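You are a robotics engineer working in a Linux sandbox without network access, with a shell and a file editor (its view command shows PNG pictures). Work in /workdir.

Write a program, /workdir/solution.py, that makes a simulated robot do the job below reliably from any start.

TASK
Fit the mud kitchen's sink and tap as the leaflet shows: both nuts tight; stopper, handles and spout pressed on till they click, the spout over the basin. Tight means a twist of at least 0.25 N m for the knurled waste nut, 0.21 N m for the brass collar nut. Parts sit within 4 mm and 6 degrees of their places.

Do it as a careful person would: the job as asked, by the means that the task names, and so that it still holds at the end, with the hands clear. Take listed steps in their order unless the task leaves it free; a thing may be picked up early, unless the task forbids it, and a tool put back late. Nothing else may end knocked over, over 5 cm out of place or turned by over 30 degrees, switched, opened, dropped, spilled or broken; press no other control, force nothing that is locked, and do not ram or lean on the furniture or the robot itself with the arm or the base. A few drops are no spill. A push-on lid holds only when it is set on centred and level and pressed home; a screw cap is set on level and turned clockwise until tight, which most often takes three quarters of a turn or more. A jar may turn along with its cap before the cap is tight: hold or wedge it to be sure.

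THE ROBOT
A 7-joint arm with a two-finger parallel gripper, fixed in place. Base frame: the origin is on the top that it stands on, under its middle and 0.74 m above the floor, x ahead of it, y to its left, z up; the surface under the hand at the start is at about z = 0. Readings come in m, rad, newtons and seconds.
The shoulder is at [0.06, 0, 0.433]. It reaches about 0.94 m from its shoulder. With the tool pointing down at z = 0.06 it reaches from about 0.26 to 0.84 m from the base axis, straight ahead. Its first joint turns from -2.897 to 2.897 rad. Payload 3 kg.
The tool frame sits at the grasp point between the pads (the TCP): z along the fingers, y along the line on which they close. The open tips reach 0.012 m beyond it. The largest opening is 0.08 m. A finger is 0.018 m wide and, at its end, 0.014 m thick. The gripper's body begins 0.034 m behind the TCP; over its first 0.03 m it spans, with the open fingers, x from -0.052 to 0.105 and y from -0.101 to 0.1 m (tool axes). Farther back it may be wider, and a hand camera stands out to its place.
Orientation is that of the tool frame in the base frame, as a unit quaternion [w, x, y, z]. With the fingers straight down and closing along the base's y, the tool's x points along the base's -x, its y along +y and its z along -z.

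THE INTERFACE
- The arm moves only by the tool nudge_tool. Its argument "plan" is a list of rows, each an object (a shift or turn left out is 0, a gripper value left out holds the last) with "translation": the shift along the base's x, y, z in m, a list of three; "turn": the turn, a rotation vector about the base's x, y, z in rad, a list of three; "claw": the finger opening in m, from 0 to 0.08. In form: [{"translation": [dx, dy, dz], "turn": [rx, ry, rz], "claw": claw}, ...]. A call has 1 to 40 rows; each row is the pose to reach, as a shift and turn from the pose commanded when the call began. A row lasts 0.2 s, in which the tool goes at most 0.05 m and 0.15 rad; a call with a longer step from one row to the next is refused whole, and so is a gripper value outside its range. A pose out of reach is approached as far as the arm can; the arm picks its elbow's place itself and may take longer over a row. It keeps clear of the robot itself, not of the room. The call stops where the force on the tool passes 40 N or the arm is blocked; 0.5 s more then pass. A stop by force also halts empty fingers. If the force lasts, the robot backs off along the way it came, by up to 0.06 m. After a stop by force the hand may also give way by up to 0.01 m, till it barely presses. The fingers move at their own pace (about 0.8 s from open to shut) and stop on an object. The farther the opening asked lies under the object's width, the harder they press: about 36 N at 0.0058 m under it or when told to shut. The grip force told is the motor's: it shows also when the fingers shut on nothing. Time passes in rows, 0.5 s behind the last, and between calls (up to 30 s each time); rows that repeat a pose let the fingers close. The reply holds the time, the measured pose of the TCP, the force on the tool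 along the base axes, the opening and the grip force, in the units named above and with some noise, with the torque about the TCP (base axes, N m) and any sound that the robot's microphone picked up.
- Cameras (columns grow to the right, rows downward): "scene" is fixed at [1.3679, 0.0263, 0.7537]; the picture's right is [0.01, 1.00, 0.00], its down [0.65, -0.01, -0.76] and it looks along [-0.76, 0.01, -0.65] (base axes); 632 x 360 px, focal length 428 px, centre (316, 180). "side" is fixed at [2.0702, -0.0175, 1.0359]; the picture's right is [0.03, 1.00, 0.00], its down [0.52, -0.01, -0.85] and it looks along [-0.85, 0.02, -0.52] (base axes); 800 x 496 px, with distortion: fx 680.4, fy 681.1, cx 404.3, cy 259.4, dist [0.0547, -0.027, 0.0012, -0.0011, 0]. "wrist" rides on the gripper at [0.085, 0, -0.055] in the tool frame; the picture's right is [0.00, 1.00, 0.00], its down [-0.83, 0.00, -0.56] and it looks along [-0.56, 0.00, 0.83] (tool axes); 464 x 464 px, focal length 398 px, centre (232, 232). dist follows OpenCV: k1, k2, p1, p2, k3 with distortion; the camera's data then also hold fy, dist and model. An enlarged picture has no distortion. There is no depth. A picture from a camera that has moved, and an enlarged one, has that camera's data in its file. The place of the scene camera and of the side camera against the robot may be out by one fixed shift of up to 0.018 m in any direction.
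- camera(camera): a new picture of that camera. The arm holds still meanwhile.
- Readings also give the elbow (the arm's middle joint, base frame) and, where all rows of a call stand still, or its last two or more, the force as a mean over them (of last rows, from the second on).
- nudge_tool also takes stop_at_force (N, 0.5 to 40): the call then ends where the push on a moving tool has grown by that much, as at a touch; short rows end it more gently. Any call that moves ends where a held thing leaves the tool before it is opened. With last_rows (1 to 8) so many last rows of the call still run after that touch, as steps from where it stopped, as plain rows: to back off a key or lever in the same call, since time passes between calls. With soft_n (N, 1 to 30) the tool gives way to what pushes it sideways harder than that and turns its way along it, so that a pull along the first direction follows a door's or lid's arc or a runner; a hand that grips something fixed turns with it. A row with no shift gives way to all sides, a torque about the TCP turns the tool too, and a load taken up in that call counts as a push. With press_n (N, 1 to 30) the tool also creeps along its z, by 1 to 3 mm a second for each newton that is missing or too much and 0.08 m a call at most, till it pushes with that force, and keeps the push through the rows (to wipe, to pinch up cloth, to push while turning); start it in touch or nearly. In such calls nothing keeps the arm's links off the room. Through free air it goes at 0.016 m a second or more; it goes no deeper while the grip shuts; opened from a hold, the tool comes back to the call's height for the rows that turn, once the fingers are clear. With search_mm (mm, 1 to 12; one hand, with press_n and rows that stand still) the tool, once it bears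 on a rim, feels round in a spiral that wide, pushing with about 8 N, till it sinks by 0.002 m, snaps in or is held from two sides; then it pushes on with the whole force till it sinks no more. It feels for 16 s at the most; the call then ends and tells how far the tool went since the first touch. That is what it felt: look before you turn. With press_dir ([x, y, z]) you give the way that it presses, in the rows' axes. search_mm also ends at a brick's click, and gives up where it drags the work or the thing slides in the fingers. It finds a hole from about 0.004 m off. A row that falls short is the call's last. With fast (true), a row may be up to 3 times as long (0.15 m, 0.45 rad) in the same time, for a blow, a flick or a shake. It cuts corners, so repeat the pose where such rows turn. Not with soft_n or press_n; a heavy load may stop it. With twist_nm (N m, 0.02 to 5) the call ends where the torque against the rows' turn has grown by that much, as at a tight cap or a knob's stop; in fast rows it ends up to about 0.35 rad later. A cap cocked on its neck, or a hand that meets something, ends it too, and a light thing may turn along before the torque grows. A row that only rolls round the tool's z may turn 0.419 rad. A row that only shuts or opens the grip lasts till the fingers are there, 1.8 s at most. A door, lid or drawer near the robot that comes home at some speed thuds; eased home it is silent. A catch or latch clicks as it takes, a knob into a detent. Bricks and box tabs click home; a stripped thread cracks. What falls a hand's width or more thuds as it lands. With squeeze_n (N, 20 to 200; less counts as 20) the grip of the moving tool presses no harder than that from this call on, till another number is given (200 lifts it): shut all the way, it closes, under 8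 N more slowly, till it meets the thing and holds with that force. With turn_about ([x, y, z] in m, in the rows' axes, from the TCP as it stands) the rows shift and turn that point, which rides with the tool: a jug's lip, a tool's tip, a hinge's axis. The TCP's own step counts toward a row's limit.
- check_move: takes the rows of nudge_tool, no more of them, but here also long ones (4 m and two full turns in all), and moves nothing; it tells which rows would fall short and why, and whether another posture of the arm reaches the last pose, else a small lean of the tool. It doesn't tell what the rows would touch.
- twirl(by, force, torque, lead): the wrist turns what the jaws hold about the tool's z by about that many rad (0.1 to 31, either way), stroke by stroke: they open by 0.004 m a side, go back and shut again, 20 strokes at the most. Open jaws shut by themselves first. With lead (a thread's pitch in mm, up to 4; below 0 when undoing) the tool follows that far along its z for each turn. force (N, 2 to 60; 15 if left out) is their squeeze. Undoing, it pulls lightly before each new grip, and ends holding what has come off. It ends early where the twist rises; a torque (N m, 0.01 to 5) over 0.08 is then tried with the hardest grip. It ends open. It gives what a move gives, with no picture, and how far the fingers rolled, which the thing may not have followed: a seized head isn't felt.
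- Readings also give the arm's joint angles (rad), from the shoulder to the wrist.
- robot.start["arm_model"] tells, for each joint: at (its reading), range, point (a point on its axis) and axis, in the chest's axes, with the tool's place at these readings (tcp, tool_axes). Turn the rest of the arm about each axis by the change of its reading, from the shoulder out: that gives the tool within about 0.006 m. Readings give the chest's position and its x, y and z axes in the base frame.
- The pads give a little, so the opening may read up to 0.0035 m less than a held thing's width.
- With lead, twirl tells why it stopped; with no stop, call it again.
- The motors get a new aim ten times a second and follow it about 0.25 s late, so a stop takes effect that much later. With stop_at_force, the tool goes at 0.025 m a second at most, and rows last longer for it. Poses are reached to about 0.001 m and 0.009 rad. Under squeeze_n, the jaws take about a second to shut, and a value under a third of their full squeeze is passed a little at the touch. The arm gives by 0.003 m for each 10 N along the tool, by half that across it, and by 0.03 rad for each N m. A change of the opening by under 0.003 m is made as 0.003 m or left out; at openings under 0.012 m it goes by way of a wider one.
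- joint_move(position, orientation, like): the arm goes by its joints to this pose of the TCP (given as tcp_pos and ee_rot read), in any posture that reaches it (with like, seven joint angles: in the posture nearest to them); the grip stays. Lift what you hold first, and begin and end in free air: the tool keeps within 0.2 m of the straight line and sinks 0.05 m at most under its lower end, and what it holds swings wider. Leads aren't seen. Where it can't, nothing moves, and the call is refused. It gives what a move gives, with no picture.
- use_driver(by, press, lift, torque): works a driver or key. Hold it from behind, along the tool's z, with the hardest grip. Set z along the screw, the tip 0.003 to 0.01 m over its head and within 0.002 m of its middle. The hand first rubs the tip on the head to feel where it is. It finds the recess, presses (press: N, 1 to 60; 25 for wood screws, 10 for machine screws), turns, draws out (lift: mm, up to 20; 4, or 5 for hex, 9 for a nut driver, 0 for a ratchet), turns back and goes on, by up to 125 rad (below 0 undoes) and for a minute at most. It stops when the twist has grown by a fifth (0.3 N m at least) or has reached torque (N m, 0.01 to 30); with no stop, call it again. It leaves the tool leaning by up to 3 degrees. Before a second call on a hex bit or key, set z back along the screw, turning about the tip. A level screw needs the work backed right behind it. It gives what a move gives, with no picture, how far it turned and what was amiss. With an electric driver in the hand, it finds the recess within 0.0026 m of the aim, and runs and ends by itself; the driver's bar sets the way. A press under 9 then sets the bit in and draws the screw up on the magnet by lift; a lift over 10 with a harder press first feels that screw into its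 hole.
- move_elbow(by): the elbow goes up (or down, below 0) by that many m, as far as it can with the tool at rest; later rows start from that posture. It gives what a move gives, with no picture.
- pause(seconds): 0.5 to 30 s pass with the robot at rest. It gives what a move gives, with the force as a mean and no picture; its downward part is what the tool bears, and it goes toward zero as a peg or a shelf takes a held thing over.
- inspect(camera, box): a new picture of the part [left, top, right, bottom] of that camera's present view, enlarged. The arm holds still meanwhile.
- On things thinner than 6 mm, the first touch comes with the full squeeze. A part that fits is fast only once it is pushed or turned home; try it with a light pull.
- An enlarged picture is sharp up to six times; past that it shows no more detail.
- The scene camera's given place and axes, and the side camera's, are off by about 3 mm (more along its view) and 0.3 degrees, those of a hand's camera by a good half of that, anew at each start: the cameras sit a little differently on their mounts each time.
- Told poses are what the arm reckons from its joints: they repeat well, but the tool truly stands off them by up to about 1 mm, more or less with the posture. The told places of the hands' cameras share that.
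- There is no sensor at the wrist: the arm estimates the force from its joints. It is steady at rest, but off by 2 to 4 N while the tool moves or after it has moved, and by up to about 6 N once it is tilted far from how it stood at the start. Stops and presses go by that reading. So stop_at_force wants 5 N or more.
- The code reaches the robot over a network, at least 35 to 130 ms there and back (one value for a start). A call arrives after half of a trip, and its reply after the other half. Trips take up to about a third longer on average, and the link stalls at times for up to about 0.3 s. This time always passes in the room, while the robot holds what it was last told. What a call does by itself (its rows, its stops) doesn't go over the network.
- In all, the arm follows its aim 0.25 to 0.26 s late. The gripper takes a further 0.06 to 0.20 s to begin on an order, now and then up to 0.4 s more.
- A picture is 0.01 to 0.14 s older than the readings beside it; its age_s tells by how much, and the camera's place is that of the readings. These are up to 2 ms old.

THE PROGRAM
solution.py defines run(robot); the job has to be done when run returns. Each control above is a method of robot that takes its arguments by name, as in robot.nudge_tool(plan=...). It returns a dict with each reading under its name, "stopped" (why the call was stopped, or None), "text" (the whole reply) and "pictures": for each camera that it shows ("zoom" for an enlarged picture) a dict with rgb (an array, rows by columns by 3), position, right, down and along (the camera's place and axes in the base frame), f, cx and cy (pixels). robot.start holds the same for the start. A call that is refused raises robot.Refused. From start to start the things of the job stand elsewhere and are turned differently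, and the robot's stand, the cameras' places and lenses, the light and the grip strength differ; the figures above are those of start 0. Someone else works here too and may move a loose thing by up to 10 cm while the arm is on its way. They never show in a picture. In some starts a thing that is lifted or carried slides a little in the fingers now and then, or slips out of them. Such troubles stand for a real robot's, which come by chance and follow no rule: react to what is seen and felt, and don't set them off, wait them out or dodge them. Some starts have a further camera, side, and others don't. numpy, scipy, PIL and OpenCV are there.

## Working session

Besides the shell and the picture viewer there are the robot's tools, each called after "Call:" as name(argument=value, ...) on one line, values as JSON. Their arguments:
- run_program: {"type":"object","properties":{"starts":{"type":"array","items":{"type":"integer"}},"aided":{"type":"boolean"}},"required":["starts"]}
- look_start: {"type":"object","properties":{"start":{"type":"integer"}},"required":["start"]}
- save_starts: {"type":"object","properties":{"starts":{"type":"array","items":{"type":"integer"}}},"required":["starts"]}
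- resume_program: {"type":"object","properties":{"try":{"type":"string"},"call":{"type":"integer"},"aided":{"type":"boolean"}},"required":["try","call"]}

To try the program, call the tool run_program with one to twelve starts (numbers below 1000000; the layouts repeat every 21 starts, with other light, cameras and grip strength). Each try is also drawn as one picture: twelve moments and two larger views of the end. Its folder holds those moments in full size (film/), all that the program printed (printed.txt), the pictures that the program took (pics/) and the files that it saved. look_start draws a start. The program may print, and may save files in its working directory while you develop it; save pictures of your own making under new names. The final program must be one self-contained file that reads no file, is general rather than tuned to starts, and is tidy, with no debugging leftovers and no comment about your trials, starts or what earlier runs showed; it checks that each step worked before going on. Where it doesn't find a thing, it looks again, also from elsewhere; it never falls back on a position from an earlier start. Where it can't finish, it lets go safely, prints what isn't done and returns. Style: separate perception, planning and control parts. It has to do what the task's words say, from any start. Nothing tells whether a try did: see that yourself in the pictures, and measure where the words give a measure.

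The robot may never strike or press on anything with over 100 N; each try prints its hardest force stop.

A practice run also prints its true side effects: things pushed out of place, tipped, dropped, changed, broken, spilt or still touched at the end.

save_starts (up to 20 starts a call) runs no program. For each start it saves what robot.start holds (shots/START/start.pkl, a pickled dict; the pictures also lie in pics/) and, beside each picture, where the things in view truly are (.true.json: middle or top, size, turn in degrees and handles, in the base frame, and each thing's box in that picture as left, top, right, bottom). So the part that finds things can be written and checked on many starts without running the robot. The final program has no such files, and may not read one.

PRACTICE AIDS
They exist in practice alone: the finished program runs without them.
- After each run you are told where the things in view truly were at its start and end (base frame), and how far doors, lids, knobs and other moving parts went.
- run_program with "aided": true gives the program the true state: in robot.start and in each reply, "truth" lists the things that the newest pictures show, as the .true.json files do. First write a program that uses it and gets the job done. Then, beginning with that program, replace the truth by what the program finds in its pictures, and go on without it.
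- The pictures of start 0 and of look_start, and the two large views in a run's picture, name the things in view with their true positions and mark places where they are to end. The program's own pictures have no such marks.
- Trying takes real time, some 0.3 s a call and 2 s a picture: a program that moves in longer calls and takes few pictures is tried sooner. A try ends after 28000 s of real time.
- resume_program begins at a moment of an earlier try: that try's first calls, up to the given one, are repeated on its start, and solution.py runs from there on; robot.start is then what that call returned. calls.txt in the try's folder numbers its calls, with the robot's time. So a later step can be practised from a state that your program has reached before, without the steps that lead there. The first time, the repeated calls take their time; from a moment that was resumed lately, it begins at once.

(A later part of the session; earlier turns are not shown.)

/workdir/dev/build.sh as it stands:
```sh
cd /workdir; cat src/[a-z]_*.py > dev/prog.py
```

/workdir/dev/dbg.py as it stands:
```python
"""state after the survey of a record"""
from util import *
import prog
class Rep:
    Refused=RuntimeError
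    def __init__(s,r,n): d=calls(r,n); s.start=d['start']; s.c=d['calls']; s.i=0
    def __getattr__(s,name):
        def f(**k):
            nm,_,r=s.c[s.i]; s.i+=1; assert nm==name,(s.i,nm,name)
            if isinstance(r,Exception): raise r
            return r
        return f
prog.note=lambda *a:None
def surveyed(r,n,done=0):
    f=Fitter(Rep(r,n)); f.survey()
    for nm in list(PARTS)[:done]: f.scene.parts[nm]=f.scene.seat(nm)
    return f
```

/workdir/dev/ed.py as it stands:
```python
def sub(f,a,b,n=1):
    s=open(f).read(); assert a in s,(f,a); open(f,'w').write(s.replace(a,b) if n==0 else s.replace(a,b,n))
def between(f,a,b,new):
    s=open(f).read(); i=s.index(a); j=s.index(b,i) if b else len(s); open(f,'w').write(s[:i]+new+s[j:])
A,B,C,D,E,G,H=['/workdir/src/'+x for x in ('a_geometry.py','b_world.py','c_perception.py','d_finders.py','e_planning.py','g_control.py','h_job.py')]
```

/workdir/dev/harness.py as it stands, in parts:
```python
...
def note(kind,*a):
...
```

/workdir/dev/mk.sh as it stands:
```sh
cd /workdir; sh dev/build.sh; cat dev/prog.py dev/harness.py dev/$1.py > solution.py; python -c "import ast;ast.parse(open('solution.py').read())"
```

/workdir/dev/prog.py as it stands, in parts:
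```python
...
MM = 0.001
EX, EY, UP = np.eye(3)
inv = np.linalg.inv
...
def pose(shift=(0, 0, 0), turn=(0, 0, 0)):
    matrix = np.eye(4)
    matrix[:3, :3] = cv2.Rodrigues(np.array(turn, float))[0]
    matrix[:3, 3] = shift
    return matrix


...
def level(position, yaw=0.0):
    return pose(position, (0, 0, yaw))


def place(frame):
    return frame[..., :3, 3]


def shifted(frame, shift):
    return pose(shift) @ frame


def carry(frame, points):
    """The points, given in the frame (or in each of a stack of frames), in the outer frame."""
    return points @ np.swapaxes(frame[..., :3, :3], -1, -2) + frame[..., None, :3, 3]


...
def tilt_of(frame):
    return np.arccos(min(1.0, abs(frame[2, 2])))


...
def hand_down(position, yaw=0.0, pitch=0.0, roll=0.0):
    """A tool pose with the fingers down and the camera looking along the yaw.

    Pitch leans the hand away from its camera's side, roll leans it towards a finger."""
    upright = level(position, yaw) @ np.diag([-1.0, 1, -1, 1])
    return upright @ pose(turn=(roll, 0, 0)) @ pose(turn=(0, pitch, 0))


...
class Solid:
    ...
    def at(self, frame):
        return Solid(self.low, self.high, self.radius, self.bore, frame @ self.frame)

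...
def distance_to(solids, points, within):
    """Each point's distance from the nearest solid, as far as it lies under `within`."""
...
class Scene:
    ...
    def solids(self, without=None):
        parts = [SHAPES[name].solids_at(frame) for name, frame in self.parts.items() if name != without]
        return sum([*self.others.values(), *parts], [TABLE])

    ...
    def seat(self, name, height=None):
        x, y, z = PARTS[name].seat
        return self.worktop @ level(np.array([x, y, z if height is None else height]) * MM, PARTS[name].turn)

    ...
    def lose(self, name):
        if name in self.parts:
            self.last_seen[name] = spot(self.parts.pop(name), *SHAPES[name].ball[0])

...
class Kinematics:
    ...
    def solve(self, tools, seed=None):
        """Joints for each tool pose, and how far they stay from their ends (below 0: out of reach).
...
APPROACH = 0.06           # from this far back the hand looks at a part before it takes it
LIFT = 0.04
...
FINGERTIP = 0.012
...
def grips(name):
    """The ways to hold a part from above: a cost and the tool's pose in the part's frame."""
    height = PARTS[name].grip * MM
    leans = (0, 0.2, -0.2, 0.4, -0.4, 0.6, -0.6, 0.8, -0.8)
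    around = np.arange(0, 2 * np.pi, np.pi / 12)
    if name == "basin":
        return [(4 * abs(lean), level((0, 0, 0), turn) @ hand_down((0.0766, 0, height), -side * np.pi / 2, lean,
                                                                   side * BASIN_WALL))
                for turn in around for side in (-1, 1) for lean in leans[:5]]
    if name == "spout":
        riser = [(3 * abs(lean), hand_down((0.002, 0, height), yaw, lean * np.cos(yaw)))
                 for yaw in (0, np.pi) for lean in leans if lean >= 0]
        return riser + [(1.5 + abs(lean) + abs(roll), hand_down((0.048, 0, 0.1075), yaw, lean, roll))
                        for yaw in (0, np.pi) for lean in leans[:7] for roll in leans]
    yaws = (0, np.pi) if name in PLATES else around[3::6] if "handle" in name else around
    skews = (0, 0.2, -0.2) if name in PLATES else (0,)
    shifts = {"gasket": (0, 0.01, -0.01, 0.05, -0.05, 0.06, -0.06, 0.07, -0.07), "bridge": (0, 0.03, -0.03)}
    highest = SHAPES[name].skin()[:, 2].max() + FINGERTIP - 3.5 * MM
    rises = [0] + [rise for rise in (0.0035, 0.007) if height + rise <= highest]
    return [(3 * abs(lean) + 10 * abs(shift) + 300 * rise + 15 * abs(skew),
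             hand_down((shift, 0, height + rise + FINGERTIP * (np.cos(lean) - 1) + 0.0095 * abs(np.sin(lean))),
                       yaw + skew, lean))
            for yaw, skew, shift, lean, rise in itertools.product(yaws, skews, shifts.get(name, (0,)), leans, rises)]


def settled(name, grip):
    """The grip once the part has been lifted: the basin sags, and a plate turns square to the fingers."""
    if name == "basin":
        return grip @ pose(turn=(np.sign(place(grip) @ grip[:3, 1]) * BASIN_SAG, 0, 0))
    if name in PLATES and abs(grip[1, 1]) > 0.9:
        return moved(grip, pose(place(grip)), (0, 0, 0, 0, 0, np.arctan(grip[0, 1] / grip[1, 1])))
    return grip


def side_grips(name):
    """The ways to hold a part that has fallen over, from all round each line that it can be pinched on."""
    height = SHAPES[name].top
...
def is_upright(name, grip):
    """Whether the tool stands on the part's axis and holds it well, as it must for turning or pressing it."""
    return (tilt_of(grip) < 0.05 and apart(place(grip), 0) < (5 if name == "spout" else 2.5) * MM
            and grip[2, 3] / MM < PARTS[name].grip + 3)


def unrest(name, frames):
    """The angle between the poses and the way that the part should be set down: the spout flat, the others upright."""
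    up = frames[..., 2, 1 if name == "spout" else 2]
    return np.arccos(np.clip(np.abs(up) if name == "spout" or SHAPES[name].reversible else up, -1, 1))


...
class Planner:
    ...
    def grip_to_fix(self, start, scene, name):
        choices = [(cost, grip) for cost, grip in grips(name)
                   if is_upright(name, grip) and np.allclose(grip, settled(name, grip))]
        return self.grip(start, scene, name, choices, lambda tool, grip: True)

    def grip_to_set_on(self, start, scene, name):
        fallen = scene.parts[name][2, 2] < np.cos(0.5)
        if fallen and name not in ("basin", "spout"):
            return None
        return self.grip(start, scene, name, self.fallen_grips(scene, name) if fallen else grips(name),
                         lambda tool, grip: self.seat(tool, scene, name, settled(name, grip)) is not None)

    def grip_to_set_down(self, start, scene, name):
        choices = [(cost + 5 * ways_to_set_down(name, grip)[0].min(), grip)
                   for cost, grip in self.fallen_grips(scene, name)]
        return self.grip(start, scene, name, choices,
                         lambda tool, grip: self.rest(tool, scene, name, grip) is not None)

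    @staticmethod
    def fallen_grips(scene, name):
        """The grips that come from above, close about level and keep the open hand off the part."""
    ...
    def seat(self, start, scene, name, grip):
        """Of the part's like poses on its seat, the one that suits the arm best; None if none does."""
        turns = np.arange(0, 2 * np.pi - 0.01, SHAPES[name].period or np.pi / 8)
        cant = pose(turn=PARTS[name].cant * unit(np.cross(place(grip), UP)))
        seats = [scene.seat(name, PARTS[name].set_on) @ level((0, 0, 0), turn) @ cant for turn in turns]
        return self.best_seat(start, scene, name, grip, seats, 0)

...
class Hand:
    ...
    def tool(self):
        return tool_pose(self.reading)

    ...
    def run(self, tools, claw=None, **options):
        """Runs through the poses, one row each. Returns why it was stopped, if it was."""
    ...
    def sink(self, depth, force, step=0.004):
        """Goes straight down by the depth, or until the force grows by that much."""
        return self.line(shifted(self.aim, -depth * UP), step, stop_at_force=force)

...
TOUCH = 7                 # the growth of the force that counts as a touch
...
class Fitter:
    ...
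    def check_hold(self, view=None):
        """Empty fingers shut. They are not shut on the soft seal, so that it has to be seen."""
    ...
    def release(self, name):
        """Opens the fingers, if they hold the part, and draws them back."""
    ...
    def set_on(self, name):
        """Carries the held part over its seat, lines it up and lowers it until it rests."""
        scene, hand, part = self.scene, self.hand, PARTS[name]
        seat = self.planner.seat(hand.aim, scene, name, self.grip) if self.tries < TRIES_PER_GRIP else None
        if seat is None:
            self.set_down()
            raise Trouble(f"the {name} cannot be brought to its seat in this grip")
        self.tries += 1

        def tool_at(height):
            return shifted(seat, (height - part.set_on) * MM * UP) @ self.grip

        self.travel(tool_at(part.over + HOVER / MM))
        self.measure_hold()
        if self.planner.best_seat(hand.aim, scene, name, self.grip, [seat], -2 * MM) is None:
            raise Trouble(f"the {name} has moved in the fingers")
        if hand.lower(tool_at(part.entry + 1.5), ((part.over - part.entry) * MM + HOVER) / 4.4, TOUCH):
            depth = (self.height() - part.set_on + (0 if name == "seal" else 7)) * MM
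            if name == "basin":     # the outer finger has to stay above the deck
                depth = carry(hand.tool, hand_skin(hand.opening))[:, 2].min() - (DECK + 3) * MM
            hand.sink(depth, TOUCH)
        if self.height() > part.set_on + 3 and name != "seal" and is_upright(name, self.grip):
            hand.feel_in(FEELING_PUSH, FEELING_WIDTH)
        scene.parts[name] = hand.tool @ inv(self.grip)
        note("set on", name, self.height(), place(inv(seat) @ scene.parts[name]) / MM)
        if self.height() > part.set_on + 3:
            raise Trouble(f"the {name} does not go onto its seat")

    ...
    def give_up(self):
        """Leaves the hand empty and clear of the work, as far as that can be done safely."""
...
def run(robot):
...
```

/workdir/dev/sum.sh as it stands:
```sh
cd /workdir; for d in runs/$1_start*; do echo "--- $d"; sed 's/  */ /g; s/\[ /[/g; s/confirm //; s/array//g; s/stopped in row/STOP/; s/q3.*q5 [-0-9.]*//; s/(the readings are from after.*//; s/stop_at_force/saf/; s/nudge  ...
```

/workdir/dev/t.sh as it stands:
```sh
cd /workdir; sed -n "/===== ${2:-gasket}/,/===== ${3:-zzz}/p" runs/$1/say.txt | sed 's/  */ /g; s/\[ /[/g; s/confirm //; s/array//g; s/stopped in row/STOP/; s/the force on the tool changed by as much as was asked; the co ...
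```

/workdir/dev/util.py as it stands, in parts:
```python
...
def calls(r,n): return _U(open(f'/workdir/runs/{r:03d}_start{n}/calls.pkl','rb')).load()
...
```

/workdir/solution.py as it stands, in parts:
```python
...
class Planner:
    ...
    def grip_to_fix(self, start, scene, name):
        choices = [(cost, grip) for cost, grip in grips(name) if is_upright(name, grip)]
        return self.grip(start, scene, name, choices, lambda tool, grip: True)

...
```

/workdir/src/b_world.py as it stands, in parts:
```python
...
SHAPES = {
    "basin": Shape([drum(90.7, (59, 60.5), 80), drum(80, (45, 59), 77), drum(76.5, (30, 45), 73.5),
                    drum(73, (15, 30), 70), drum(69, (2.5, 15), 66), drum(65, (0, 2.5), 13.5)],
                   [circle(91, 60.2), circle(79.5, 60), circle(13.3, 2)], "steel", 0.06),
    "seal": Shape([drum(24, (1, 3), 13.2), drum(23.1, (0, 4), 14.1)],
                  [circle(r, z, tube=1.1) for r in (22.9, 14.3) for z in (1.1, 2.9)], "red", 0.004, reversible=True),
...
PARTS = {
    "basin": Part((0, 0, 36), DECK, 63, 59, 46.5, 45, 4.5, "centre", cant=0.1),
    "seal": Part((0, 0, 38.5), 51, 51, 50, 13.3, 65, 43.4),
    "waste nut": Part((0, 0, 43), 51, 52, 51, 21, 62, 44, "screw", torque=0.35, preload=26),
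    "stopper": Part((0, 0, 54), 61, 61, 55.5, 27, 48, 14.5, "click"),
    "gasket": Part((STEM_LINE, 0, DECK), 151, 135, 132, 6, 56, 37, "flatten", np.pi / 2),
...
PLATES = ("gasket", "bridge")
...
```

```bash
cd /workdir/dev; python - <<'E'
from ed import *
between(E,'''    yaws = (0, np.pi) if name in PLATES''','def settled','''    yaws = (0, np.pi) if name in PLATES else around[3::6] if "handle" in name else around
    shifts = {"gasket": (0, 0.05, -0.05, 0.06, -0.06, 0.07, -0.07), "bridge": (0, 0.03, -0.03)}.get(name, (0,))
    return top_grips(name, yaws, shifts, leans)


def top_grips(name, yaws, shifts, leans):
    height = PARTS[name].grip * MM
    highest = SHAPES[name].skin()[:, 2].max() + FINGERTIP - 3.5 * MM
    rises = [0] + [rise for rise in (0.0035, 0.007) if height + rise <= highest]
    return [(3 * abs(lean) + 10 * abs(shift) + 300 * rise,
             hand_down((shift, 0, height + rise + FINGERTIP * (np.cos(lean) - 1) + 0.0095 * abs(np.sin(lean))),
                       yaw, lean))
            for yaw, shift, lean, rise in itertools.product(yaws, shifts, leans, rises)]


def skewed_grips(name):
    """A plate in a tight corner can be taken askew."""
    yaws = [yaw + skew for yaw in (0, np.pi) for skew in (-0.3, -0.15, 0.15, 0.3) if name in PLATES]
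    return top_grips(name, yaws, np.arange(-0.06, 0.061, 0.01), (0, 0.1, -0.1, 0.2, -0.2, 0.4, -0.4, 0.6, -0.6))


''')
sub(E,'''choices = [(cost, grip) for cost, grip in grips(name)
                   if is_upright(name, grip) and np.allclose(grip, settled(name, grip))]''','''choices = [(cost, grip) for cost, grip in grips(name) if is_upright(name, grip)]''')
between(E,'    def grip_to_set_on','    def grip_to_set_down','''    def grip_to_set_on(self, start, scene, name):
        def reaches_seat(tool, grip):
            return self.seat(tool, scene, name, settled(name, grip)) is not None

        def turns_freely(tool, grip):
            skin = carry(shifted(tool, 5 * MM * UP) @ inv(settled(name, grip)), SHAPES[name].skin())
            return distance_to(scene.solids(name), skin, 0.01).min() > 3 * MM and reaches_seat(tool, grip)

        if scene.parts[name][2, 2] < np.cos(0.5):
            choices = self.fallen_grips(scene, name) if name in ("basin", "spout") else []
            return self.grip(start, scene, name, choices, reaches_seat)
        grip = self.grip(start, scene, name, grips(name), reaches_seat)
        return self.grip(start, scene, name, skewed_grips(name), turns_freely) if grip is None else grip

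''')
sub(H,'''        if self.height() > part.set_on + 3 and name != "seal" and is_upright''','''        if self.height() > part.set_on + 3 and name not in ("seal", "gasket") and is_upright''')
E
sh build.sh; python - <<'E'
from dbg import *
import time
f=surveyed(47,17,4); sc,pl=f.scene,f.planner
t=time.time(); g=pl.grip_to_set_on(f.hand.aim,sc,'gasket'); print(g*[1,1,1,1e3], time.time()-t)
print(settled('gasket',g)); tool=sc.parts['gasket']@g; print(pl.arm.solve([tool,tool@pose(-APPROACH*UP),shifted(tool,LIFT*UP)]))
rg=np.random.default_rng(0); P=dict(sc.parts); B=sc.others['board']; c=place(P['gasket'])
for k in range(10):
    D=level(c*(1,1,0)+np.r_[rg.normal(0,.002,2),0],rg.normal(0,.02))@pose(-c*(1,1,0))
    sc.parts['gasket']=D@P['gasket']; sc.parts['spout']=D@P['spout']; sc.others['board']=[s.at(D) for s in B]
    g=pl.grip_to_set_on(f.hand.aim,sc,'gasket'); print(None if g is None else (np.round(place(g)*1e3),round(tilt_of(g),2),round(g[0,1],2)))
E
```

```text
[[  -0.94   -0.3     0.19    0.  ]
 [  -0.29    0.96    0.06    0.  ]
 [  -0.2     0.     -0.98    7.65]
 [   0.      0.      0.   1000.  ]] 6.986397981643677
[[-0.98  0.    0.2   0.  ]
 [-0.    1.   -0.    0.  ]
 [-0.2   0.   -0.98  0.01]
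 [ 0.    0.    0.    1.  ]]
(array([[ 0.2 ,  0.64,  0.  ,  2.83, -0.18, -0.14, -2.85],
       [ 0.43,  0.38,  0.  ,  2.87,  0.7 ,  0.11, -3.5 ],
       [ 0.12,  0.46,  0.  ,  2.9 , -0.44, -0.02, -2.66]]), array([0.2 , 0.15, 0.14]))
(array([0., 0., 8.]), np.float64(0.2), np.float64(-0.3))
(array([0., 0., 8.]), np.float64(0.2), np.float64(-0.3))
(array([10.,  0.,  9.]), np.float64(0.4), np.float64(0.3))
(array([0., 0., 8.]), np.float64(0.2), np.float64(-0.3))
(array([0., 0., 9.]), np.float64(0.4), np.float64(0.3))
(array([0., 0., 8.]), np.float64(0.2), np.float64(-0.3))
(array([0., 0., 8.]), np.float64(0.2), np.float64(-0.3))
(array([0., 0., 8.]), np.float64(0.2), np.float64(-0.3))
(array([0., 0., 8.]), np.float64(0.2), np.float64(-0.3))
(array([0., 0., 8.]), np.float64(0.2), np.float64(-0.3))
```

```bash
cd /workdir/dev; python - <<'E'
from ed import *
between(H,'    def give_up','def run(','''    def give_up(self):
        """Leaves the hand empty and clear of the work. A held part is set down on the table or,
        failing that, on whatever is under it."""
        for step in (self.recover, self.set_down, self.set_down_here):
            try:
                if self.held or step == self.recover:
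                    step()
            except Trouble as trouble:
                print(trouble)


''')
between(H,'''        self.check_hold()
        hand.sink(LIFT + MM''','    def height','''        self.check_hold()
        self.set_down_here(LIFT + MM)

    def set_down_here(self, depth=0.4):
        name, hand = self.held, self.hand
        hand.sink(depth, TOUCH, 0.003)
        note("set down", name, unrest(name, hand.tool @ inv(self.grip)), tilt_of(hand.tool), hand.tool @ inv(self.grip) @ (0, 0, 0, 1))
        self.release(name)
        self.scene.lose(name)

''')
E
cd ..; sh dev/mk.sh r1
```

```text
(no output)
```

Call:
run_program(starts=[17,12,18,2])

```text
start 17: the program ran to its end; ended at 4314 s after 1642 calls; force stops 0; side effects: none; picture: runs/051_start17/film.png
truly, at the start (base frame, m): small steel basin middle [0.86, 0.315, 0.031], turned 179.0 degrees; red waste seal middle [0.71, 0.083, 0.018], turned -145.0 degrees; black tap gasket middle [0.303, 0.068, 0.023], turned 167.0 degrees; chrome tap bridge middle [0.211, 0.212, 0.01], turned 153.0 degrees; knurled waste nut middle [0.822, 0.026, 0.009], turned 163.0 degrees; black sink stopper middle [0.803, 0.089, 0.015], turned -173.0 degrees; brass collar nut middle [0.248, 0.408, 0.007], turned 155.0 degrees; red tap handle middle [0.229, 0.317, 0.013], turned 159.0 degrees; blue tap handle middle [0.047, 0.323, 0.013], turned -128.0 degrees; swan neck spout middle [0.234, 0.034, 0.069], turned 78.0 degrees; leaflet middle [0.59, -0.145, 0.133], turned 178.0 degrees
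truly, at the end (base frame, m): small steel basin middle [0.826, 0.226, 0.031], turned 178.0 degrees; red waste seal middle [0.71, 0.083, 0.018], turned -145.0 degrees; black tap gasket middle [0.303, 0.068, 0.023], turned 167.0 degrees; chrome tap bridge middle [0.211, 0.212, 0.01], turned 153.0 degrees; knurled waste nut middle [0.822, 0.026, 0.009], turned 163.0 degrees; black sink stopper middle [0.803, 0.089, 0.015], turned -173.0 degrees; brass collar nut middle [0.248, 0.408, 0.007], turned 155.0 degrees; red tap handle middle [0.229, 0.317, 0.013], turned 159.0 degrees; blue tap handle middle [0.047, 0.323, 0.013], turned -128.0 degrees; swan neck spout middle [0.234, 0.034, 0.069], turned 78.0 degrees; tap parts board middle [0.278, 0.052, 0.015], turned 167.0 degrees; leaflet middle [0.59, -0.145, 0.133], turned 178.0 degrees

start 12: the program ran to its end; ended at 985 s after 489 calls; force stops 0; side effects: none; picture: runs/051_start12/film.png
truly, at the start (base frame, m): small steel basin middle [0.767, 0.463, 0.031], turned 166.0 degrees; red waste seal middle [0.661, 0.203, 0.018], turned 179.0 degrees; black tap gasket middle [0.096, 0.305, 0.023], turned 176.0 degrees; chrome tap bridge middle [0.095, 0.399, 0.01], turned -175.0 degrees; knurled waste nut middle [0.794, 0.271, 0.009], turned 157.0 degrees; black sink stopper middle [0.802, 0.164, 0.015], turned -173.0 degrees; brass collar nut middle [0.196, 0.556, 0.007], turned -150.0 degrees; red tap handle middle [0.22, 0.472, 0.013], turned 146.0 degrees; blue tap handle middle [0.011, 0.513, 0.013], turned -134.0 degrees; swan neck spout middle [0.034, 0.26, 0.069], turned 86.0 degrees; leaflet middle [0.415, 0.017, 0.133], turned -174.0 degrees; ribbed seal rest middle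 [0.661, 0.203, 0.008], turned 179.0 degrees
truly, at the end (base frame, m): small steel basin middle [0.45, 0.434, 0.067], turned -125.0 degrees; red waste seal middle [0.45, 0.434, 0.041], turned -153.0 degrees; black tap gasket middle [0.45, 0.298, 0.097], turned -180.0 degrees; chrome tap bridge middle [0.451, 0.298, 0.109], turned -180.0 degrees; knurled waste nut middle [0.45, 0.434, 0.052], turned -148.0 degrees; black sink stopper middle [0.45, 0.434, 0.069], turned 166.0 degrees; brass collar nut middle [0.45, 0.298, 0.126], turned -157.0 degrees; red tap handle middle [0.508, 0.298, 0.135], turned 90.0 degrees; blue tap handle middle [0.392, 0.298, 0.135], turned -90.0 degrees; swan neck spout middle [0.449, 0.339, 0.193], turned -179.0 degrees; leaflet middle [0.415, 0.017, 0.133], turned -174.0 degrees; ribbed seal rest middle [0.661, 0.203, 0.008], turned 179.0 degrees

start 18: the program ran to its end; ended at 1268 s after 739 calls; force stops 0; side effects: none; picture: runs/051_start18/film.png
truly, at the start (base frame, m): small steel basin middle [0.446, -0.655, 0.031], turned 81.0 degrees; red waste seal middle [0.282, -0.637, 0.018], turned 94.0 degrees; black tap gasket middle [0.278, -0.048, 0.023], turned 61.0 degrees; chrome tap bridge middle [0.42, -0.051, 0.01], turned 97.0 degrees; knurled waste nut middle [0.222, -0.724, 0.009], turned 92.0 degrees; black sink stopper middle [0.235, -0.793, 0.015], turned 127.0 degrees; brass collar nut middle [0.536, -0.144, 0.007], turned 60.0 degrees; red tap handle middle [0.495, -0.05, 0.013], turned 75.0 degrees; blue tap handle middle [0.51, 0.1, 0.013], turned 88.0 degrees; swan neck spout middle [0.264, 0.027, 0.069], turned -29.0 degrees; tap parts board middle [0.27, -0.021, 0.015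], turned 61.0 degrees; leaflet middle [0.119, -0.392, 0.133], turned 89.0 degrees
truly, at the end (base frame, m): small steel basin middle [0.435, -0.349, 0.067], turned 124.0 degrees; red waste seal middle [0.434, -0.35, 0.041], turned 74.0 degrees; black tap gasket middle [0.299, -0.351, 0.097], turned -90.0 degrees; chrome tap bridge middle [0.298, -0.35, 0.109], turned 90.0 degrees; knurled waste nut middle [0.434, -0.35, 0.052], turned 76.0 degrees; black sink stopper middle [0.434, -0.35, 0.069], turned -121.0 degrees; brass collar nut middle [0.298, -0.35, 0.126], turned -31.0 degrees; red tap handle middle [0.298, -0.408, 0.135], turned 0.0 degrees; blue tap handle middle [0.298, -0.292, 0.135], turned 0.0 degrees; swan neck spout middle [0.339, -0.35, 0.193], turned 90.0 degrees; leaflet middle [0.119, -0.392, 0.133], turned 89.0 degrees

start 2: the program ran to its end; ended at 802 s after 306 calls; force stops 0; side effects: none; picture: runs/051_start2/film.png
truly, at the start (base frame, m): small steel basin middle [0.455, -0.698, 0.031], turned 82.0 degrees; red waste seal middle [0.259, -0.626, 0.018], turned 97.0 degrees; black tap gasket middle [0.31, -0.025, 0.023], turned 89.0 degrees; chrome tap bridge middle [0.389, -0.038, 0.01], turned 89.0 degrees; knurled waste nut middle [0.21, -0.712, 0.009], turned 93.0 degrees; black sink stopper middle [0.266, -0.779, 0.015], turned 58.0 degrees; brass collar nut middle [0.469, -0.094, 0.007], turned 79.0 degrees; red tap handle middle [0.453, -0.027, 0.013], turned 75.0 degrees; blue tap handle middle [0.527, 0.027, 0.013], turned 116.0 degrees; swan neck spout middle [0.263, 0.036, 0.069], turned -1.0 degrees
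truly, at the end (base frame, m): small steel basin middle [0.433, -0.35, 0.067], turned 170.0 degrees; red waste seal middle [0.434, -0.35, 0.041], turned 100.0 degrees; black tap gasket middle [0.31, -0.025, 0.023], turned 89.0 degrees; chrome tap bridge middle [0.389, -0.038, 0.01], turned 89.0 degrees; knurled waste nut middle [0.434, -0.35, 0.052], turned 143.0 degrees; black sink stopper middle [0.417, -0.523, 0.013], turned -50.0 degrees; brass collar nut middle [0.469, -0.094, 0.007], turned 79.0 degrees; red tap handle middle [0.453, -0.027, 0.013], turned 75.0 degrees; blue tap handle middle [0.527, 0.027, 0.013], turned 116.0 degrees; swan neck spout middle [0.263, 0.036, 0.069], turned -1.0 degrees; ribbed seal rest middle [0.259, -0.626, 0.008], turned 97.0 degrees; leaflet middle [0.077, -0.448, 0.133], turned 99.0 degrees
```

```bash
cd /workdir; cp -r src /tmp/src_051; sh dev/sum.sh 051 | awk '!s[$0]++' | head -90
```

```text
--- runs/051_start12
 144 4 {'press_n': 10, 'search_mm': 3} t321 [450.1 433.3 81.8] F [0.5, 1.1, 0.2] w 0.0147  the tool went since the first touch: [0.0, -0.000
* 354 red handle sup 0.81 col 0.45 [507.7 297.4 149.7] d [0.8 -0. -1.6] r [0.014 -0.002 -0.001]
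* 383 blue handle sup 0.78 col 0.25 [392. 296.8 149.7] d [0.3 0.3 -1.6] r [0. 0.001 0.007]
# the blue handle is not seen in the fingers; trying again
* 386 blue handle sup 0.79 col 0.30 [391.8 297.6 189.5] d [0.5 0.4 -1.7] r [0. 0.003 0.011]
* 390 blue handle sup 0.81 col 0.25 [392.4 297.5 149. ] d [0.3 0.5 -1.6] r [-0.008 0.002 -0.004]
* 393 blue handle sup 0.77 col 0.30 [391.8 297.5 189.1] d [0.5 0.4 -1.7] r [-0.002 0.001 0.006]
# the blue handle cannot be brought to its seat in this grip; trying again
real time 942
--- runs/051_start17
* 31 basin sup 0.23 col 0.58 [858.8 314.5 0. ] d [-2.6 0.7 0. ] r [0. 0. 0.]
# the basin is no longer where it was; trying again
212 joint_move REFUSED it found no way there; nothing moved
 213 move_ 0 {'by': 0.2} t572 [-182.5 354.4 228.6] F [1.4, -0.1, 0.6] w 0.08  out of reach, approached as far as the arm can: row 1
# the basin is not to be seen; trying again
753 joint_move REFUSED it found no way there; nothing moved
 754 move_ 0 {'by': 0.2} t1988 [-178.5 355.2 228.7] F [0.6, 0.5, -0.7] w 0.08  out of reach, approached as far as the arm can: row 1
758 joint_move REFUSED it found no way there; nothing moved
 759 move_ 0 {'by': 0.2} t1998 [-116.1 334.1 353.8] F [1.2, 0.8, -0.4] w 0.08  out of reach, approached as far as the arm can: row 1
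1278 joint_move REFUSED it found no way there; nothing moved
 1279 move_ 0 {'by': 0.2} t3353 [-186.6 358.5 228. ] F [1.9, -0.7, -0.3] w 0.08  out of reach, approached as far as the arm can: row 1
1283 joint_move REFUSED it found no way there; nothing moved
 1284 move_ 0 {'by': 0.2} t3362 [-123.9 334.6 317. ] F [1.5, 0.7, 0.0] w 0.08  out of reach, approached as far as the arm can: row 1
# the basin could not be fitted; not done: basin, seal, waste nut, stopper, gasket, bridge, collar nut, red handle, blue handle, spout
real time 3502
--- runs/051_start18
 195 34 t399 [289.4 -147. 246. ] F [0.5, 3.0, -1.6] w 0.0371  out of reach, approached as far as the arm can: row 15 (row 15: joint 5, 6 at 
196 joint_move REFUSED it found no way there; nothing moved
197 joint_move REFUSED it found no way there; nothing moved
198 joint_move REFUSED it found no way there; nothing moved
199 joint_move REFUSED it found no way there; nothing moved
200 joint_move REFUSED it found no way there; nothing moved
201 joint_move REFUSED it found no way there; nothing moved
202 joint_move REFUSED it found no way there; nothing moved
203 joint_move REFUSED it found no way there; nothing moved
204 joint_move REFUSED it found no way there; nothing moved
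205 joint_move REFUSED it found no way there; nothing moved
206 joint_move REFUSED it found no way there; nothing moved
207 joint_move REFUSED it found no way there; nothing moved
208 joint_move REFUSED it found no way there; nothing moved
209 joint_move REFUSED it found no way there; nothing moved
210 joint_move REFUSED it found no way there; nothing moved
211 joint_move REFUSED it found no way there; nothing moved
213 joint_move REFUSED it found no way there; nothing moved
214 joint_move REFUSED it found no way there; nothing moved
215 joint_move REFUSED it found no way there; nothing moved
216 joint_move REFUSED it found no way there; nothing moved
217 joint_move REFUSED it found no way there; nothing moved
218 joint_move REFUSED it found no way there; nothing moved
219 joint_move REFUSED it found no way there; nothing moved
220 joint_move REFUSED it found no way there; nothing moved
221 joint_move REFUSED it found no way there; nothing moved
222 joint_move REFUSED it found no way there; nothing moved
223 joint_move REFUSED it found no way there; nothing moved
# the wrist is wound up; trying again
 224 8 {'saf': 28} t406 [289.3 -145.7 254.3] F [1.5, 2.5, -0.3] w 0.0371  out of reach, approached as far as the arm can: row 3 (row 3: join
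228 joint_move REFUSED it found no way there; nothing moved
 229 move_ 0 {'by': 0.2} t413 [358.3 -322.8 193.8] F [-0.3, 2.0, -1.2] w 0.0371  out of reach, approached as far as the arm can: row 1
 230 12 t414 [331.4 -322.3 184.8] F [1.3, 1.3, -0.6] w 0.0371  out of reach, approached as far as the arm can: row 4 (row 4: joint 5, 6 at i
231 joint_move REFUSED it found no way there; nothing moved
232 joint_move REFUSED it found no way there; nothing moved
233 joint_move REFUSED it found no way there; nothing moved
234 joint_move REFUSED it found no way there; nothing moved
235 joint_move REFUSED it found no way there; nothing moved
236 joint_move REFUSED it found no way there; nothing moved
237 joint_move REFUSED it found no way there; nothing moved
238 joint_move REFUSED it found no way there; nothing moved
239 joint_move REFUSED it found no way there; nothing moved
240 joint_move REFUSED it found no way there; nothing moved
241 joint_move REFUSED it found no way there; nothing moved
242 joint_move REFUSED it found no way there; nothing moved
243 joint_move REFUSED it found no way there; nothing moved
244 joint_move REFUSED it found no way there; nothing moved
245 joint_move REFUSED it found no way there; nothing moved
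246 joint_move REFUSED it found no way there; nothing moved
247 joint_move REFUSED it found no way there; nothing moved
248 joint_move REFUSED it found no way there; nothing moved
249 joint_move REFUSED it found no way there; nothing moved
250 joint_move REFUSED it found no way there; nothing moved
251 joint_move REFUSED it found no way there; nothing moved
252 joint_move REFUSED it found no way there; nothing moved
253 joint_move REFUSED it found no way there; nothing moved
254 joint_move REFUSED it found no way there; nothing moved
255 joint_move REFUSED it found no way there; nothing moved
256 joint_move REFUSED it found no way there; nothing moved
257 joint_move REFUSED it found no way there; nothing moved
258 joint_move REFUSED it found no way there; nothing moved
 259 9 {'saf': 28} t422 [331.6 -321.4 192.1] F [1.6, 0.4, -0.3] w 0.0371  out of reach, approached as far as the arm can: row 3 (row 3: join
 262 24 t428 [511.4 -584. 158.9] F [3.1, 2.7, -2.6] w 0.0371  out of reach, approached as far as the arm can: row 15 (row 15: joint 6 at its
```

```bash
cd /workdir; sed -i 's/ | cut -c1-140; done/ | grep -v REFUSED | cut -c1-140; done/' dev/sum.sh; sh dev/sum.sh 051 | awk '!s[$0]++' | sed -n '/start18/,$p' | cut -c1-130 | head -60; echo; sh dev/t.sh 051_start17 basin | head -50
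```

```text
--- runs/051_start18
 195 34 t399 [289.4 -147. 246. ] F [0.5, 3.0, -1.6] w 0.0371  out of reach, approached as far as the arm can: row 15 (row 15: join
# the wrist is wound up; trying again
 224 8 {'saf': 28} t406 [289.3 -145.7 254.3] F [1.5, 2.5, -0.3] w 0.0371  out of reach, approached as far as the arm can: row 3 (r
 229 move_ 0 {'by': 0.2} t413 [358.3 -322.8 193.8] F [-0.3, 2.0, -1.2] w 0.0371  out of reach, approached as far as the arm can: r
 230 12 t414 [331.4 -322.3 184.8] F [1.3, 1.3, -0.6] w 0.0371  out of reach, approached as far as the arm can: row 4 (row 4: joint
 259 9 {'saf': 28} t422 [331.6 -321.4 192.1] F [1.6, 0.4, -0.3] w 0.0371  out of reach, approached as far as the arm can: row 3 (r
 262 24 t428 [511.4 -584. 158.9] F [3.1, 2.7, -2.6] w 0.0371  out of reach, approached as far as the arm can: row 15 (row 15: join
 291 9 {'saf': 28} t437 [512.4 -583.7 182.2] F [3.2, 1.9, -1.6] w 0.0371  out of reach, approached as far as the arm can: row 6 (r
 294 18 t441 [584.5 -635.8 155.7] F [2.7, 1.0, -3.2] w 0.0371  out of reach, approached as far as the arm can: row 5 (row 5: the a
 326 18 t454 [583. -661.1 196.2] F [2.6, 1.0, -3.0] w 0.0371  out of reach, approached as far as the arm can: row 1 (row 1: the ar
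# a move was stopped: out of reach; trying again
# the gasket cannot be brought to its seat in this grip; trying again
* 339 search spout 0.20 (([356.4, -630.5, 0. ]), 4)
* 540 bridge sup 0.21 col 0.38 [416.3 -47.6 0. ] d [4. 2.8 0. ] r [0. 0. -0.021]
* 544 bridge sup 0.31 col 0.49 [426.1 -46.4 0. ] d [3.9 -7. 0. ] r [0. 0. -0.003]
# the bridge is no longer where it was; trying again
real time 1180
--- runs/051_start2
 133 21 t310 [434.3 -537. 168.3] F [0.2, -1.4, 1.9] w 0.0  heard: thud STOP 12: the held thing left the tool
# a move was stopped: STOP 12: the held thing left the tool
# the stopper is not in the fingers
# the stopper cannot be gripped where it lies; trying again
# the stopper could not be fitted; not done: stopper, gasket, bridge, collar nut, red handle, blue handle, spout
real time 772

===== basin
 28 12 t81 [761.4 272.8 129. ] F [0.3, -0.1, -1.0] w 0.045 
 29 2 t82 [783.1 268.4 105. ] F [1.4, -0.1, 0.5] w 0.045 
* 31 basin sup 0.23 col 0.58 [858.8 314.5 0. ] d [-2.6 0.7 0. ] r [0. 0. 0.]
# the basin is no longer where it was; trying again
 32 9 {'saf': 28} t86 [782.9 268.7 144.4] F [0.8, 0.2, -0.6] w 0.045 
 33 23 t92 [808.9 319.3 273.6] F [0.6, 0.2, -1.0] w 0.08 
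 34 13 t95 [824. 330.3 359.8] F [1.9, 2.5, -0.7] w 0.08 
 37 24 t102 [817. 291.4 285.9] F [0.5, 1.7, -1.2] w 0.08 
 38 16 t106 [803.2 294.9 250.7] F [0.7, 0.6, -0.7] w 0.08 
 41 14 t111 [741.4 189.7 250.6] F [0.6, -0.7, 0.2] w 0.08 
 44 16 t116 [847.5 185.3 262.5] F [1.7, 0.2, 1.3] w 0.08 
 45 joint 0 t117 [847. 186. 263.2] F [1.2, -0.4, -0.9] w 0.08 
* 47 stray basin 0.46 mid [828.7 216.9 53.6] tilt 167 
 48 22 t133 [696. 347.5 293.2] F [1.6, -0.1, 0.5] w 0.08 
 49 8 t135 [634.6 382.9 302.5] F [0.7, 0.4, -1.0] w 0.08 
 50 joint 0 t136 [634.5 382.4 302.6] F [0.1, 0.0, -0.7] w 0.08 
 53 14 t141 [595.2 266.3 301.7] F [1.1, -0.5, -0.3] w 0.08 
 56 18 t147 [737.5 251.8 302.5] F [0.7, 0.5, -0.6] w 0.08 
 57 joint 0 t148 [737.7 252.3 302. ] F [0.9, 0.1, -1.0] w 0.08 
* 59 stray basin 0.29 mid [793.8 245.8 61.1] tilt 7 
 60 5 t163 [802.5 233.5 360.5] F [1.0, 1.4, 1.0] w 0.08 
 61 joint 0 t164 [803.5 232.7 360.8] F [1.5, 1.3, 0.5] w 0.08 
 64 26 t171 [687.4 302.5 290.8] F [0.5, 0.2, -0.7] w 0.08 
 65 11 t174 [641.2 323.7 273. ] F [1.5, -0.2, -0.1] w 0.08 
 68 13 t179 [591.9 210.5 273.2] F [1.1, 0.9, -1.3] w 0.08 
 71 17 t184 [732.7 183.5 272.7] F [0.4, 0.7, -1.2] w 0.08 
* 73 stray basin 0.31 mid [794.7 235.2 50.1] tilt 9 
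 74 21 t201 [687.6 454.8 249.9] F [1.7, -0.8, -0.3] w 0.08 
 77 4 t204 [700.8 421.4 250.3] F [0.7, 0.5, -1.1] w 0.08 
 80 23 t210 [756.5 471.4 264.1] F [1.2, 0.3, -0.2] w 0.08 
* 82 stray basin 0.22 mid [732.4 536.6 38.4] tilt 176 
 83 14 t225 [501.4 123.5 360.2] F [1.0, -0.8, -0.2] w 0.08 
 86 25 t233 [465.7 330.5 287.6] F [1.6, -1.3, -1.0] w 0.08 
 87 1 t233 [464.9 336.6 286.7] F [1.7, -0.3, -0.4] w 0.08 
 90 14 t238 [432.6 218.2 285.7] F [2.8, -0.6, 0.6] w 0.08 
 93 17 t244 [575.6 213.6 286.9] F [0.8, 0.5, 0.0] w 0.08 
* 95 stray basin 0.14 mid [517.7 300.9 126.2] tilt 108 
 96 20 t262 [528.2 206.8 326.4] F [2.0, 0.4, -0.8] w 0.08 
 97 11 t264 [500.8 203.3 344.9] F [1.8, -0.5, -1.3] w 0.08 
 100 15 t269 [436.3 98. 345.6] F [1.9, -0.9, -0.8] w 0.08 
 101 joint 0 t271 [436.9 97. 345.4] F [0.1, -0.6, -0.4] w 0.08 
 104 18 t277 [573.9 54.2 345.3] F [0.4, 0.9, -0.5] w 0.08 
* 106 stray basin 0.11 mid [522.1 153. 201.7] tilt 106 
 107 25 t296 [595.4 43.7 286.9] F [1.4, 0.6, 0.2] w 0.08 
 108 15 t300 [605.4 35. 252.4] F [1.6, 0.2, -1.2] w 0.08 
 109 joint 0 t301 [605.6 34.3 252.3] F [0.8, 0.0, -1.3] w 0.08 
 112 15 t306 [510.6 -42. 252.7] F [0.9, 0.3, 0.1] w 0.08 
 115 22 t313 [608.7 -83. 265. ] F [-0.1, 0.4, -0.7] w 0.08 
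* 117 stray basin none 
```

```bash
cd /workdir; sh dev/t.sh 051_start2 stopper | grep -v "^ [0-9]" | head -20; cat dev/ov.py; cd dev; python - <<'E'
from util import *
d=calls(51,18)['calls']
for i in list(range(183,196))+[223,224,225,226,227,228,229,230,258,259,262]:
    nm,k,r=d[i-1]
    if isinstance(r,dict) and 'joint angles' in r: print(i,nm,len(k.get('plan',[])),np.round(r['tcp_pos'],3),np.array(r['joint angles']),[l[:200] for l in r['text'].split('\n') if 'reach' in l])
    elif not isinstance(r,dict): print(i,nm,k,r)
print(d[195][1],d[195][2])
E
```

```text
===== stopper
* 124 stopper sup 0.72 col 0.78 [265.6 -778.3 0. ] d [-0.4 -0.6 0. ] r [0. 0. 0.]
* 128 stopper sup 0.63 col 0.90 [265.7 -778.5 0. ] d [0.1 -0.2 0. ] r [0. 0. 0.]
* 132 stopper sup 0.79 col 0.95 [266.1 -781.7 39. ] d [-2.4 -0.1 0.9] r [0.008 -0.058 0. ]
# a move was stopped: STOP 12: the held thing left the tool; the commanded pose is now the measured one; trying again
# the stopper is not in the fingers
* 151 stray stopper 0.62 mid [417.3 -523.1 13. ] tilt 118 
# the stopper cannot be gripped where it lies; trying again
* 169 stray stopper 0.63 mid [416.8 -523.5 13.2] tilt 117 
# the stopper cannot be gripped where it lies; trying again
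* 187 stray stopper 0.63 mid [416.8 -523.2 12.7] tilt 117 
# the stopper cannot be gripped where it lies; trying again
* 205 stray stopper 0.65 mid [416.5 -523.2 13.2] tilt 117 
# the stopper cannot be gripped where it lies; trying again
* 225 stray stopper 0.61 mid [417.3 -523. 12.1] tilt 116 
# the stopper cannot be gripped where it lies; trying again
* 245 stray stopper 0.62 mid [416.7 -523.2 13. ] tilt 116 
# the stopper cannot be gripped where it lies; trying again
* 265 stray stopper 0.61 mid [416.8 -523.1 12.8] tilt 117 
# the stopper cannot be gripped where it lies; trying again
"""ov.py run start call[:name][:z] ... : overlays of the noted fits"""
from util import *
import os
r,n=int(sys.argv[1]),int(sys.argv[2]); N=pickle.load(open(f'/workdir/runs/{r:03d}_start{n}/notes.pkl','rb'))
Vs={v.n:v for v in views(r,n)}; ims=[]
for a in sys.argv[3:]:
    zoom=a.endswith('z'); raw=a.startswith('r'); c=int(a.strip('zr')); v=Vs[c]; items=[]
    for e in N:
        if e[0]==c and e[1]!='calib':
            v.camera=e[3][-1]; items.append((WORKTOP if e[1]=='worktop' else SHAPES[e[1]],e[2]))
    crop=(v.project(spot(items[0][1],z=items[0][0].top/2)),120) if zoom and items else None
    im=overlay(v,[] if raw else items,1,crop); cv2.putText(im,a,(5,20),0,0.6,(255,0,255),2); ims.append(im)
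sheet(ims,min(4,len(ims)),0.85 if len(ims)>3 else 1)
183 nudge_tool 2 [ 0.29 -0.09  0.13] [-0.53  0.17 -0.02  2.94 -1.46  0.22 -3.3 ] []
184 nudge_tool 3 [ 0.26 -0.08  0.09] [-0.53  0.39 -0.03  2.83 -2.    0.21 -2.75] []
185 pause 0 [ 0.26 -0.08  0.09] [-0.53  0.39 -0.03  2.83 -2.    0.21 -2.76] []
187 nudge_tool 3 [ 0.26 -0.09  0.07] [-0.56  0.48  0.    2.78 -2.11  0.24 -2.65] []
188 nudge_tool 8 [ 0.25 -0.09  0.03] [-0.63  0.64  0.05  2.68 -2.26  0.3  -2.52] []
189 pause 0 [ 0.25 -0.09  0.03] [-0.63  0.64  0.05  2.68 -2.26  0.3  -2.52] []
191 nudge_tool 4 [ 0.25 -0.09  0.03] [-0.63  0.64  0.05  2.68 -2.26  0.3  -2.52] []
192 nudge_tool 5 [ 0.25 -0.09  0.07] [-0.56  0.48 -0.02  2.77 -2.14  0.23 -2.64] []
193 pause 0 [ 0.25 -0.09  0.07] [-0.56  0.47 -0.03  2.78 -2.14  0.22 -2.65] []
195 nudge_tool 34 [ 0.29 -0.15  0.25] [ 0.79  0.27 -1.37  2.56 -2.86 -0.56 -1.2 ] ['out of reach, approached as far as the arm can: row 15 (row 15: joint 5, 6 at its end (1 is at the shoulder); short by 0.003 m and 0.07 rad)']
223 joint_move {'position': [0.5230500540615759, -0.29663450140325787, 0.42], 'orientation': [0.0, 0.7893956320051622, 0.6138847906335282, 0.0], 'like': [-0.5698460213280292, 0.018197524425378222, 0.0, 2.0759030657091952, 0.00026645844645327465, 1.047594770742369, 1.2480873079685093]} it found no way there; nothing moved
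224 nudge_tool 8 [ 0.29 -0.15  0.25] [ 0.91  0.25 -1.49  2.57 -2.88 -0.57 -1.19] ['out of reach, approached as far as the arm can: row 3 (row 3: joint 5, 6 at its end (1 is at the shoulder); short by 0.007 m and 0.035 rad)']
225 pause 0 [ 0.29 -0.15  0.25] [ 0.91  0.25 -1.49  2.57 -2.88 -0.57 -1.19] []
227 nudge_tool 16 [ 0.36 -0.32  0.19] [ 0.02  0.68 -0.96  2.13 -2.44 -0.57 -0.24] []
228 joint_move {'position': [0.3580211634826425, -0.3227562537334403, 0.19374629192723392], 'orientation': [0.0969886323055472, 0.8365573008146594, -0.5380313722872454, 0.035879382546168265], 'like': [-0.8665219495288936, 0.1725907595564346, 0.0, 2.6271692679153067, -0.6609849358553952, 0.2700701221782407, -2.23393827104087]} it found no way there; nothing moved
229 move_elbow 0 [ 0.36 -0.32  0.19] [-0.2   0.56 -0.65  2.08 -2.84 -0.51  0.14] ['out of reach, approached as far as the arm can: row 1']
230 nudge_tool 12 [ 0.33 -0.32  0.18] [-0.38  0.56 -0.53  2.07 -2.85 -0.56  0.22] ['out of reach, approached as far as the arm can: row 4 (row 4: joint 5, 6 at its end (1 is at the shoulder); short by 0.005 m and 0.052 rad)']
258 joint_move {'position': [0.34966202840996014, -0.34429343138048024, 0.42], 'orientation': [0.0, 0.9281474413341877, -0.3722127444685374, 0.0], 'like': [-0.87149346912627, -0.2795744750392387, 0.0, 2.4061341175976083, -1.2558851827584127e-05, 1.0147283022845948, -3.251881441595623]} it found no way there; nothing moved
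259 nudge_tool 9 [ 0.33 -0.32  0.19] [-0.36  0.55 -0.54  2.08 -2.86 -0.58  0.22] ['out of reach, approached as far as the arm can: row 3 (row 3: joint 5, 6 at its end (1 is at the shoulder); short by 0.006 m and 0.017 rad)']
262 nudge_tool 24 [ 0.51 -0.58  0.16] [-0.44  1.34 -0.81  0.87 -2.75 -0.56  0.37] ['out of reach, approached as far as the arm can: row 15 (row 15: joint 6 at its end (1 is at the shoulder); short by 0.037 m and 0.122 rad)']
{'position': [0.4388409533231075, -0.24270095569357458, 0.32], 'orientation': [0.0, -0.2135194941148727, 0.9769388034226754, 0.0], 'like': [-0.5693847421597829, -0.12241933245247373, 0.0, 2.5293947276651627, -0.000447858084590777, 0.7347748385540362, -1.0009835783275243]} it found no way there; nothing moved
```

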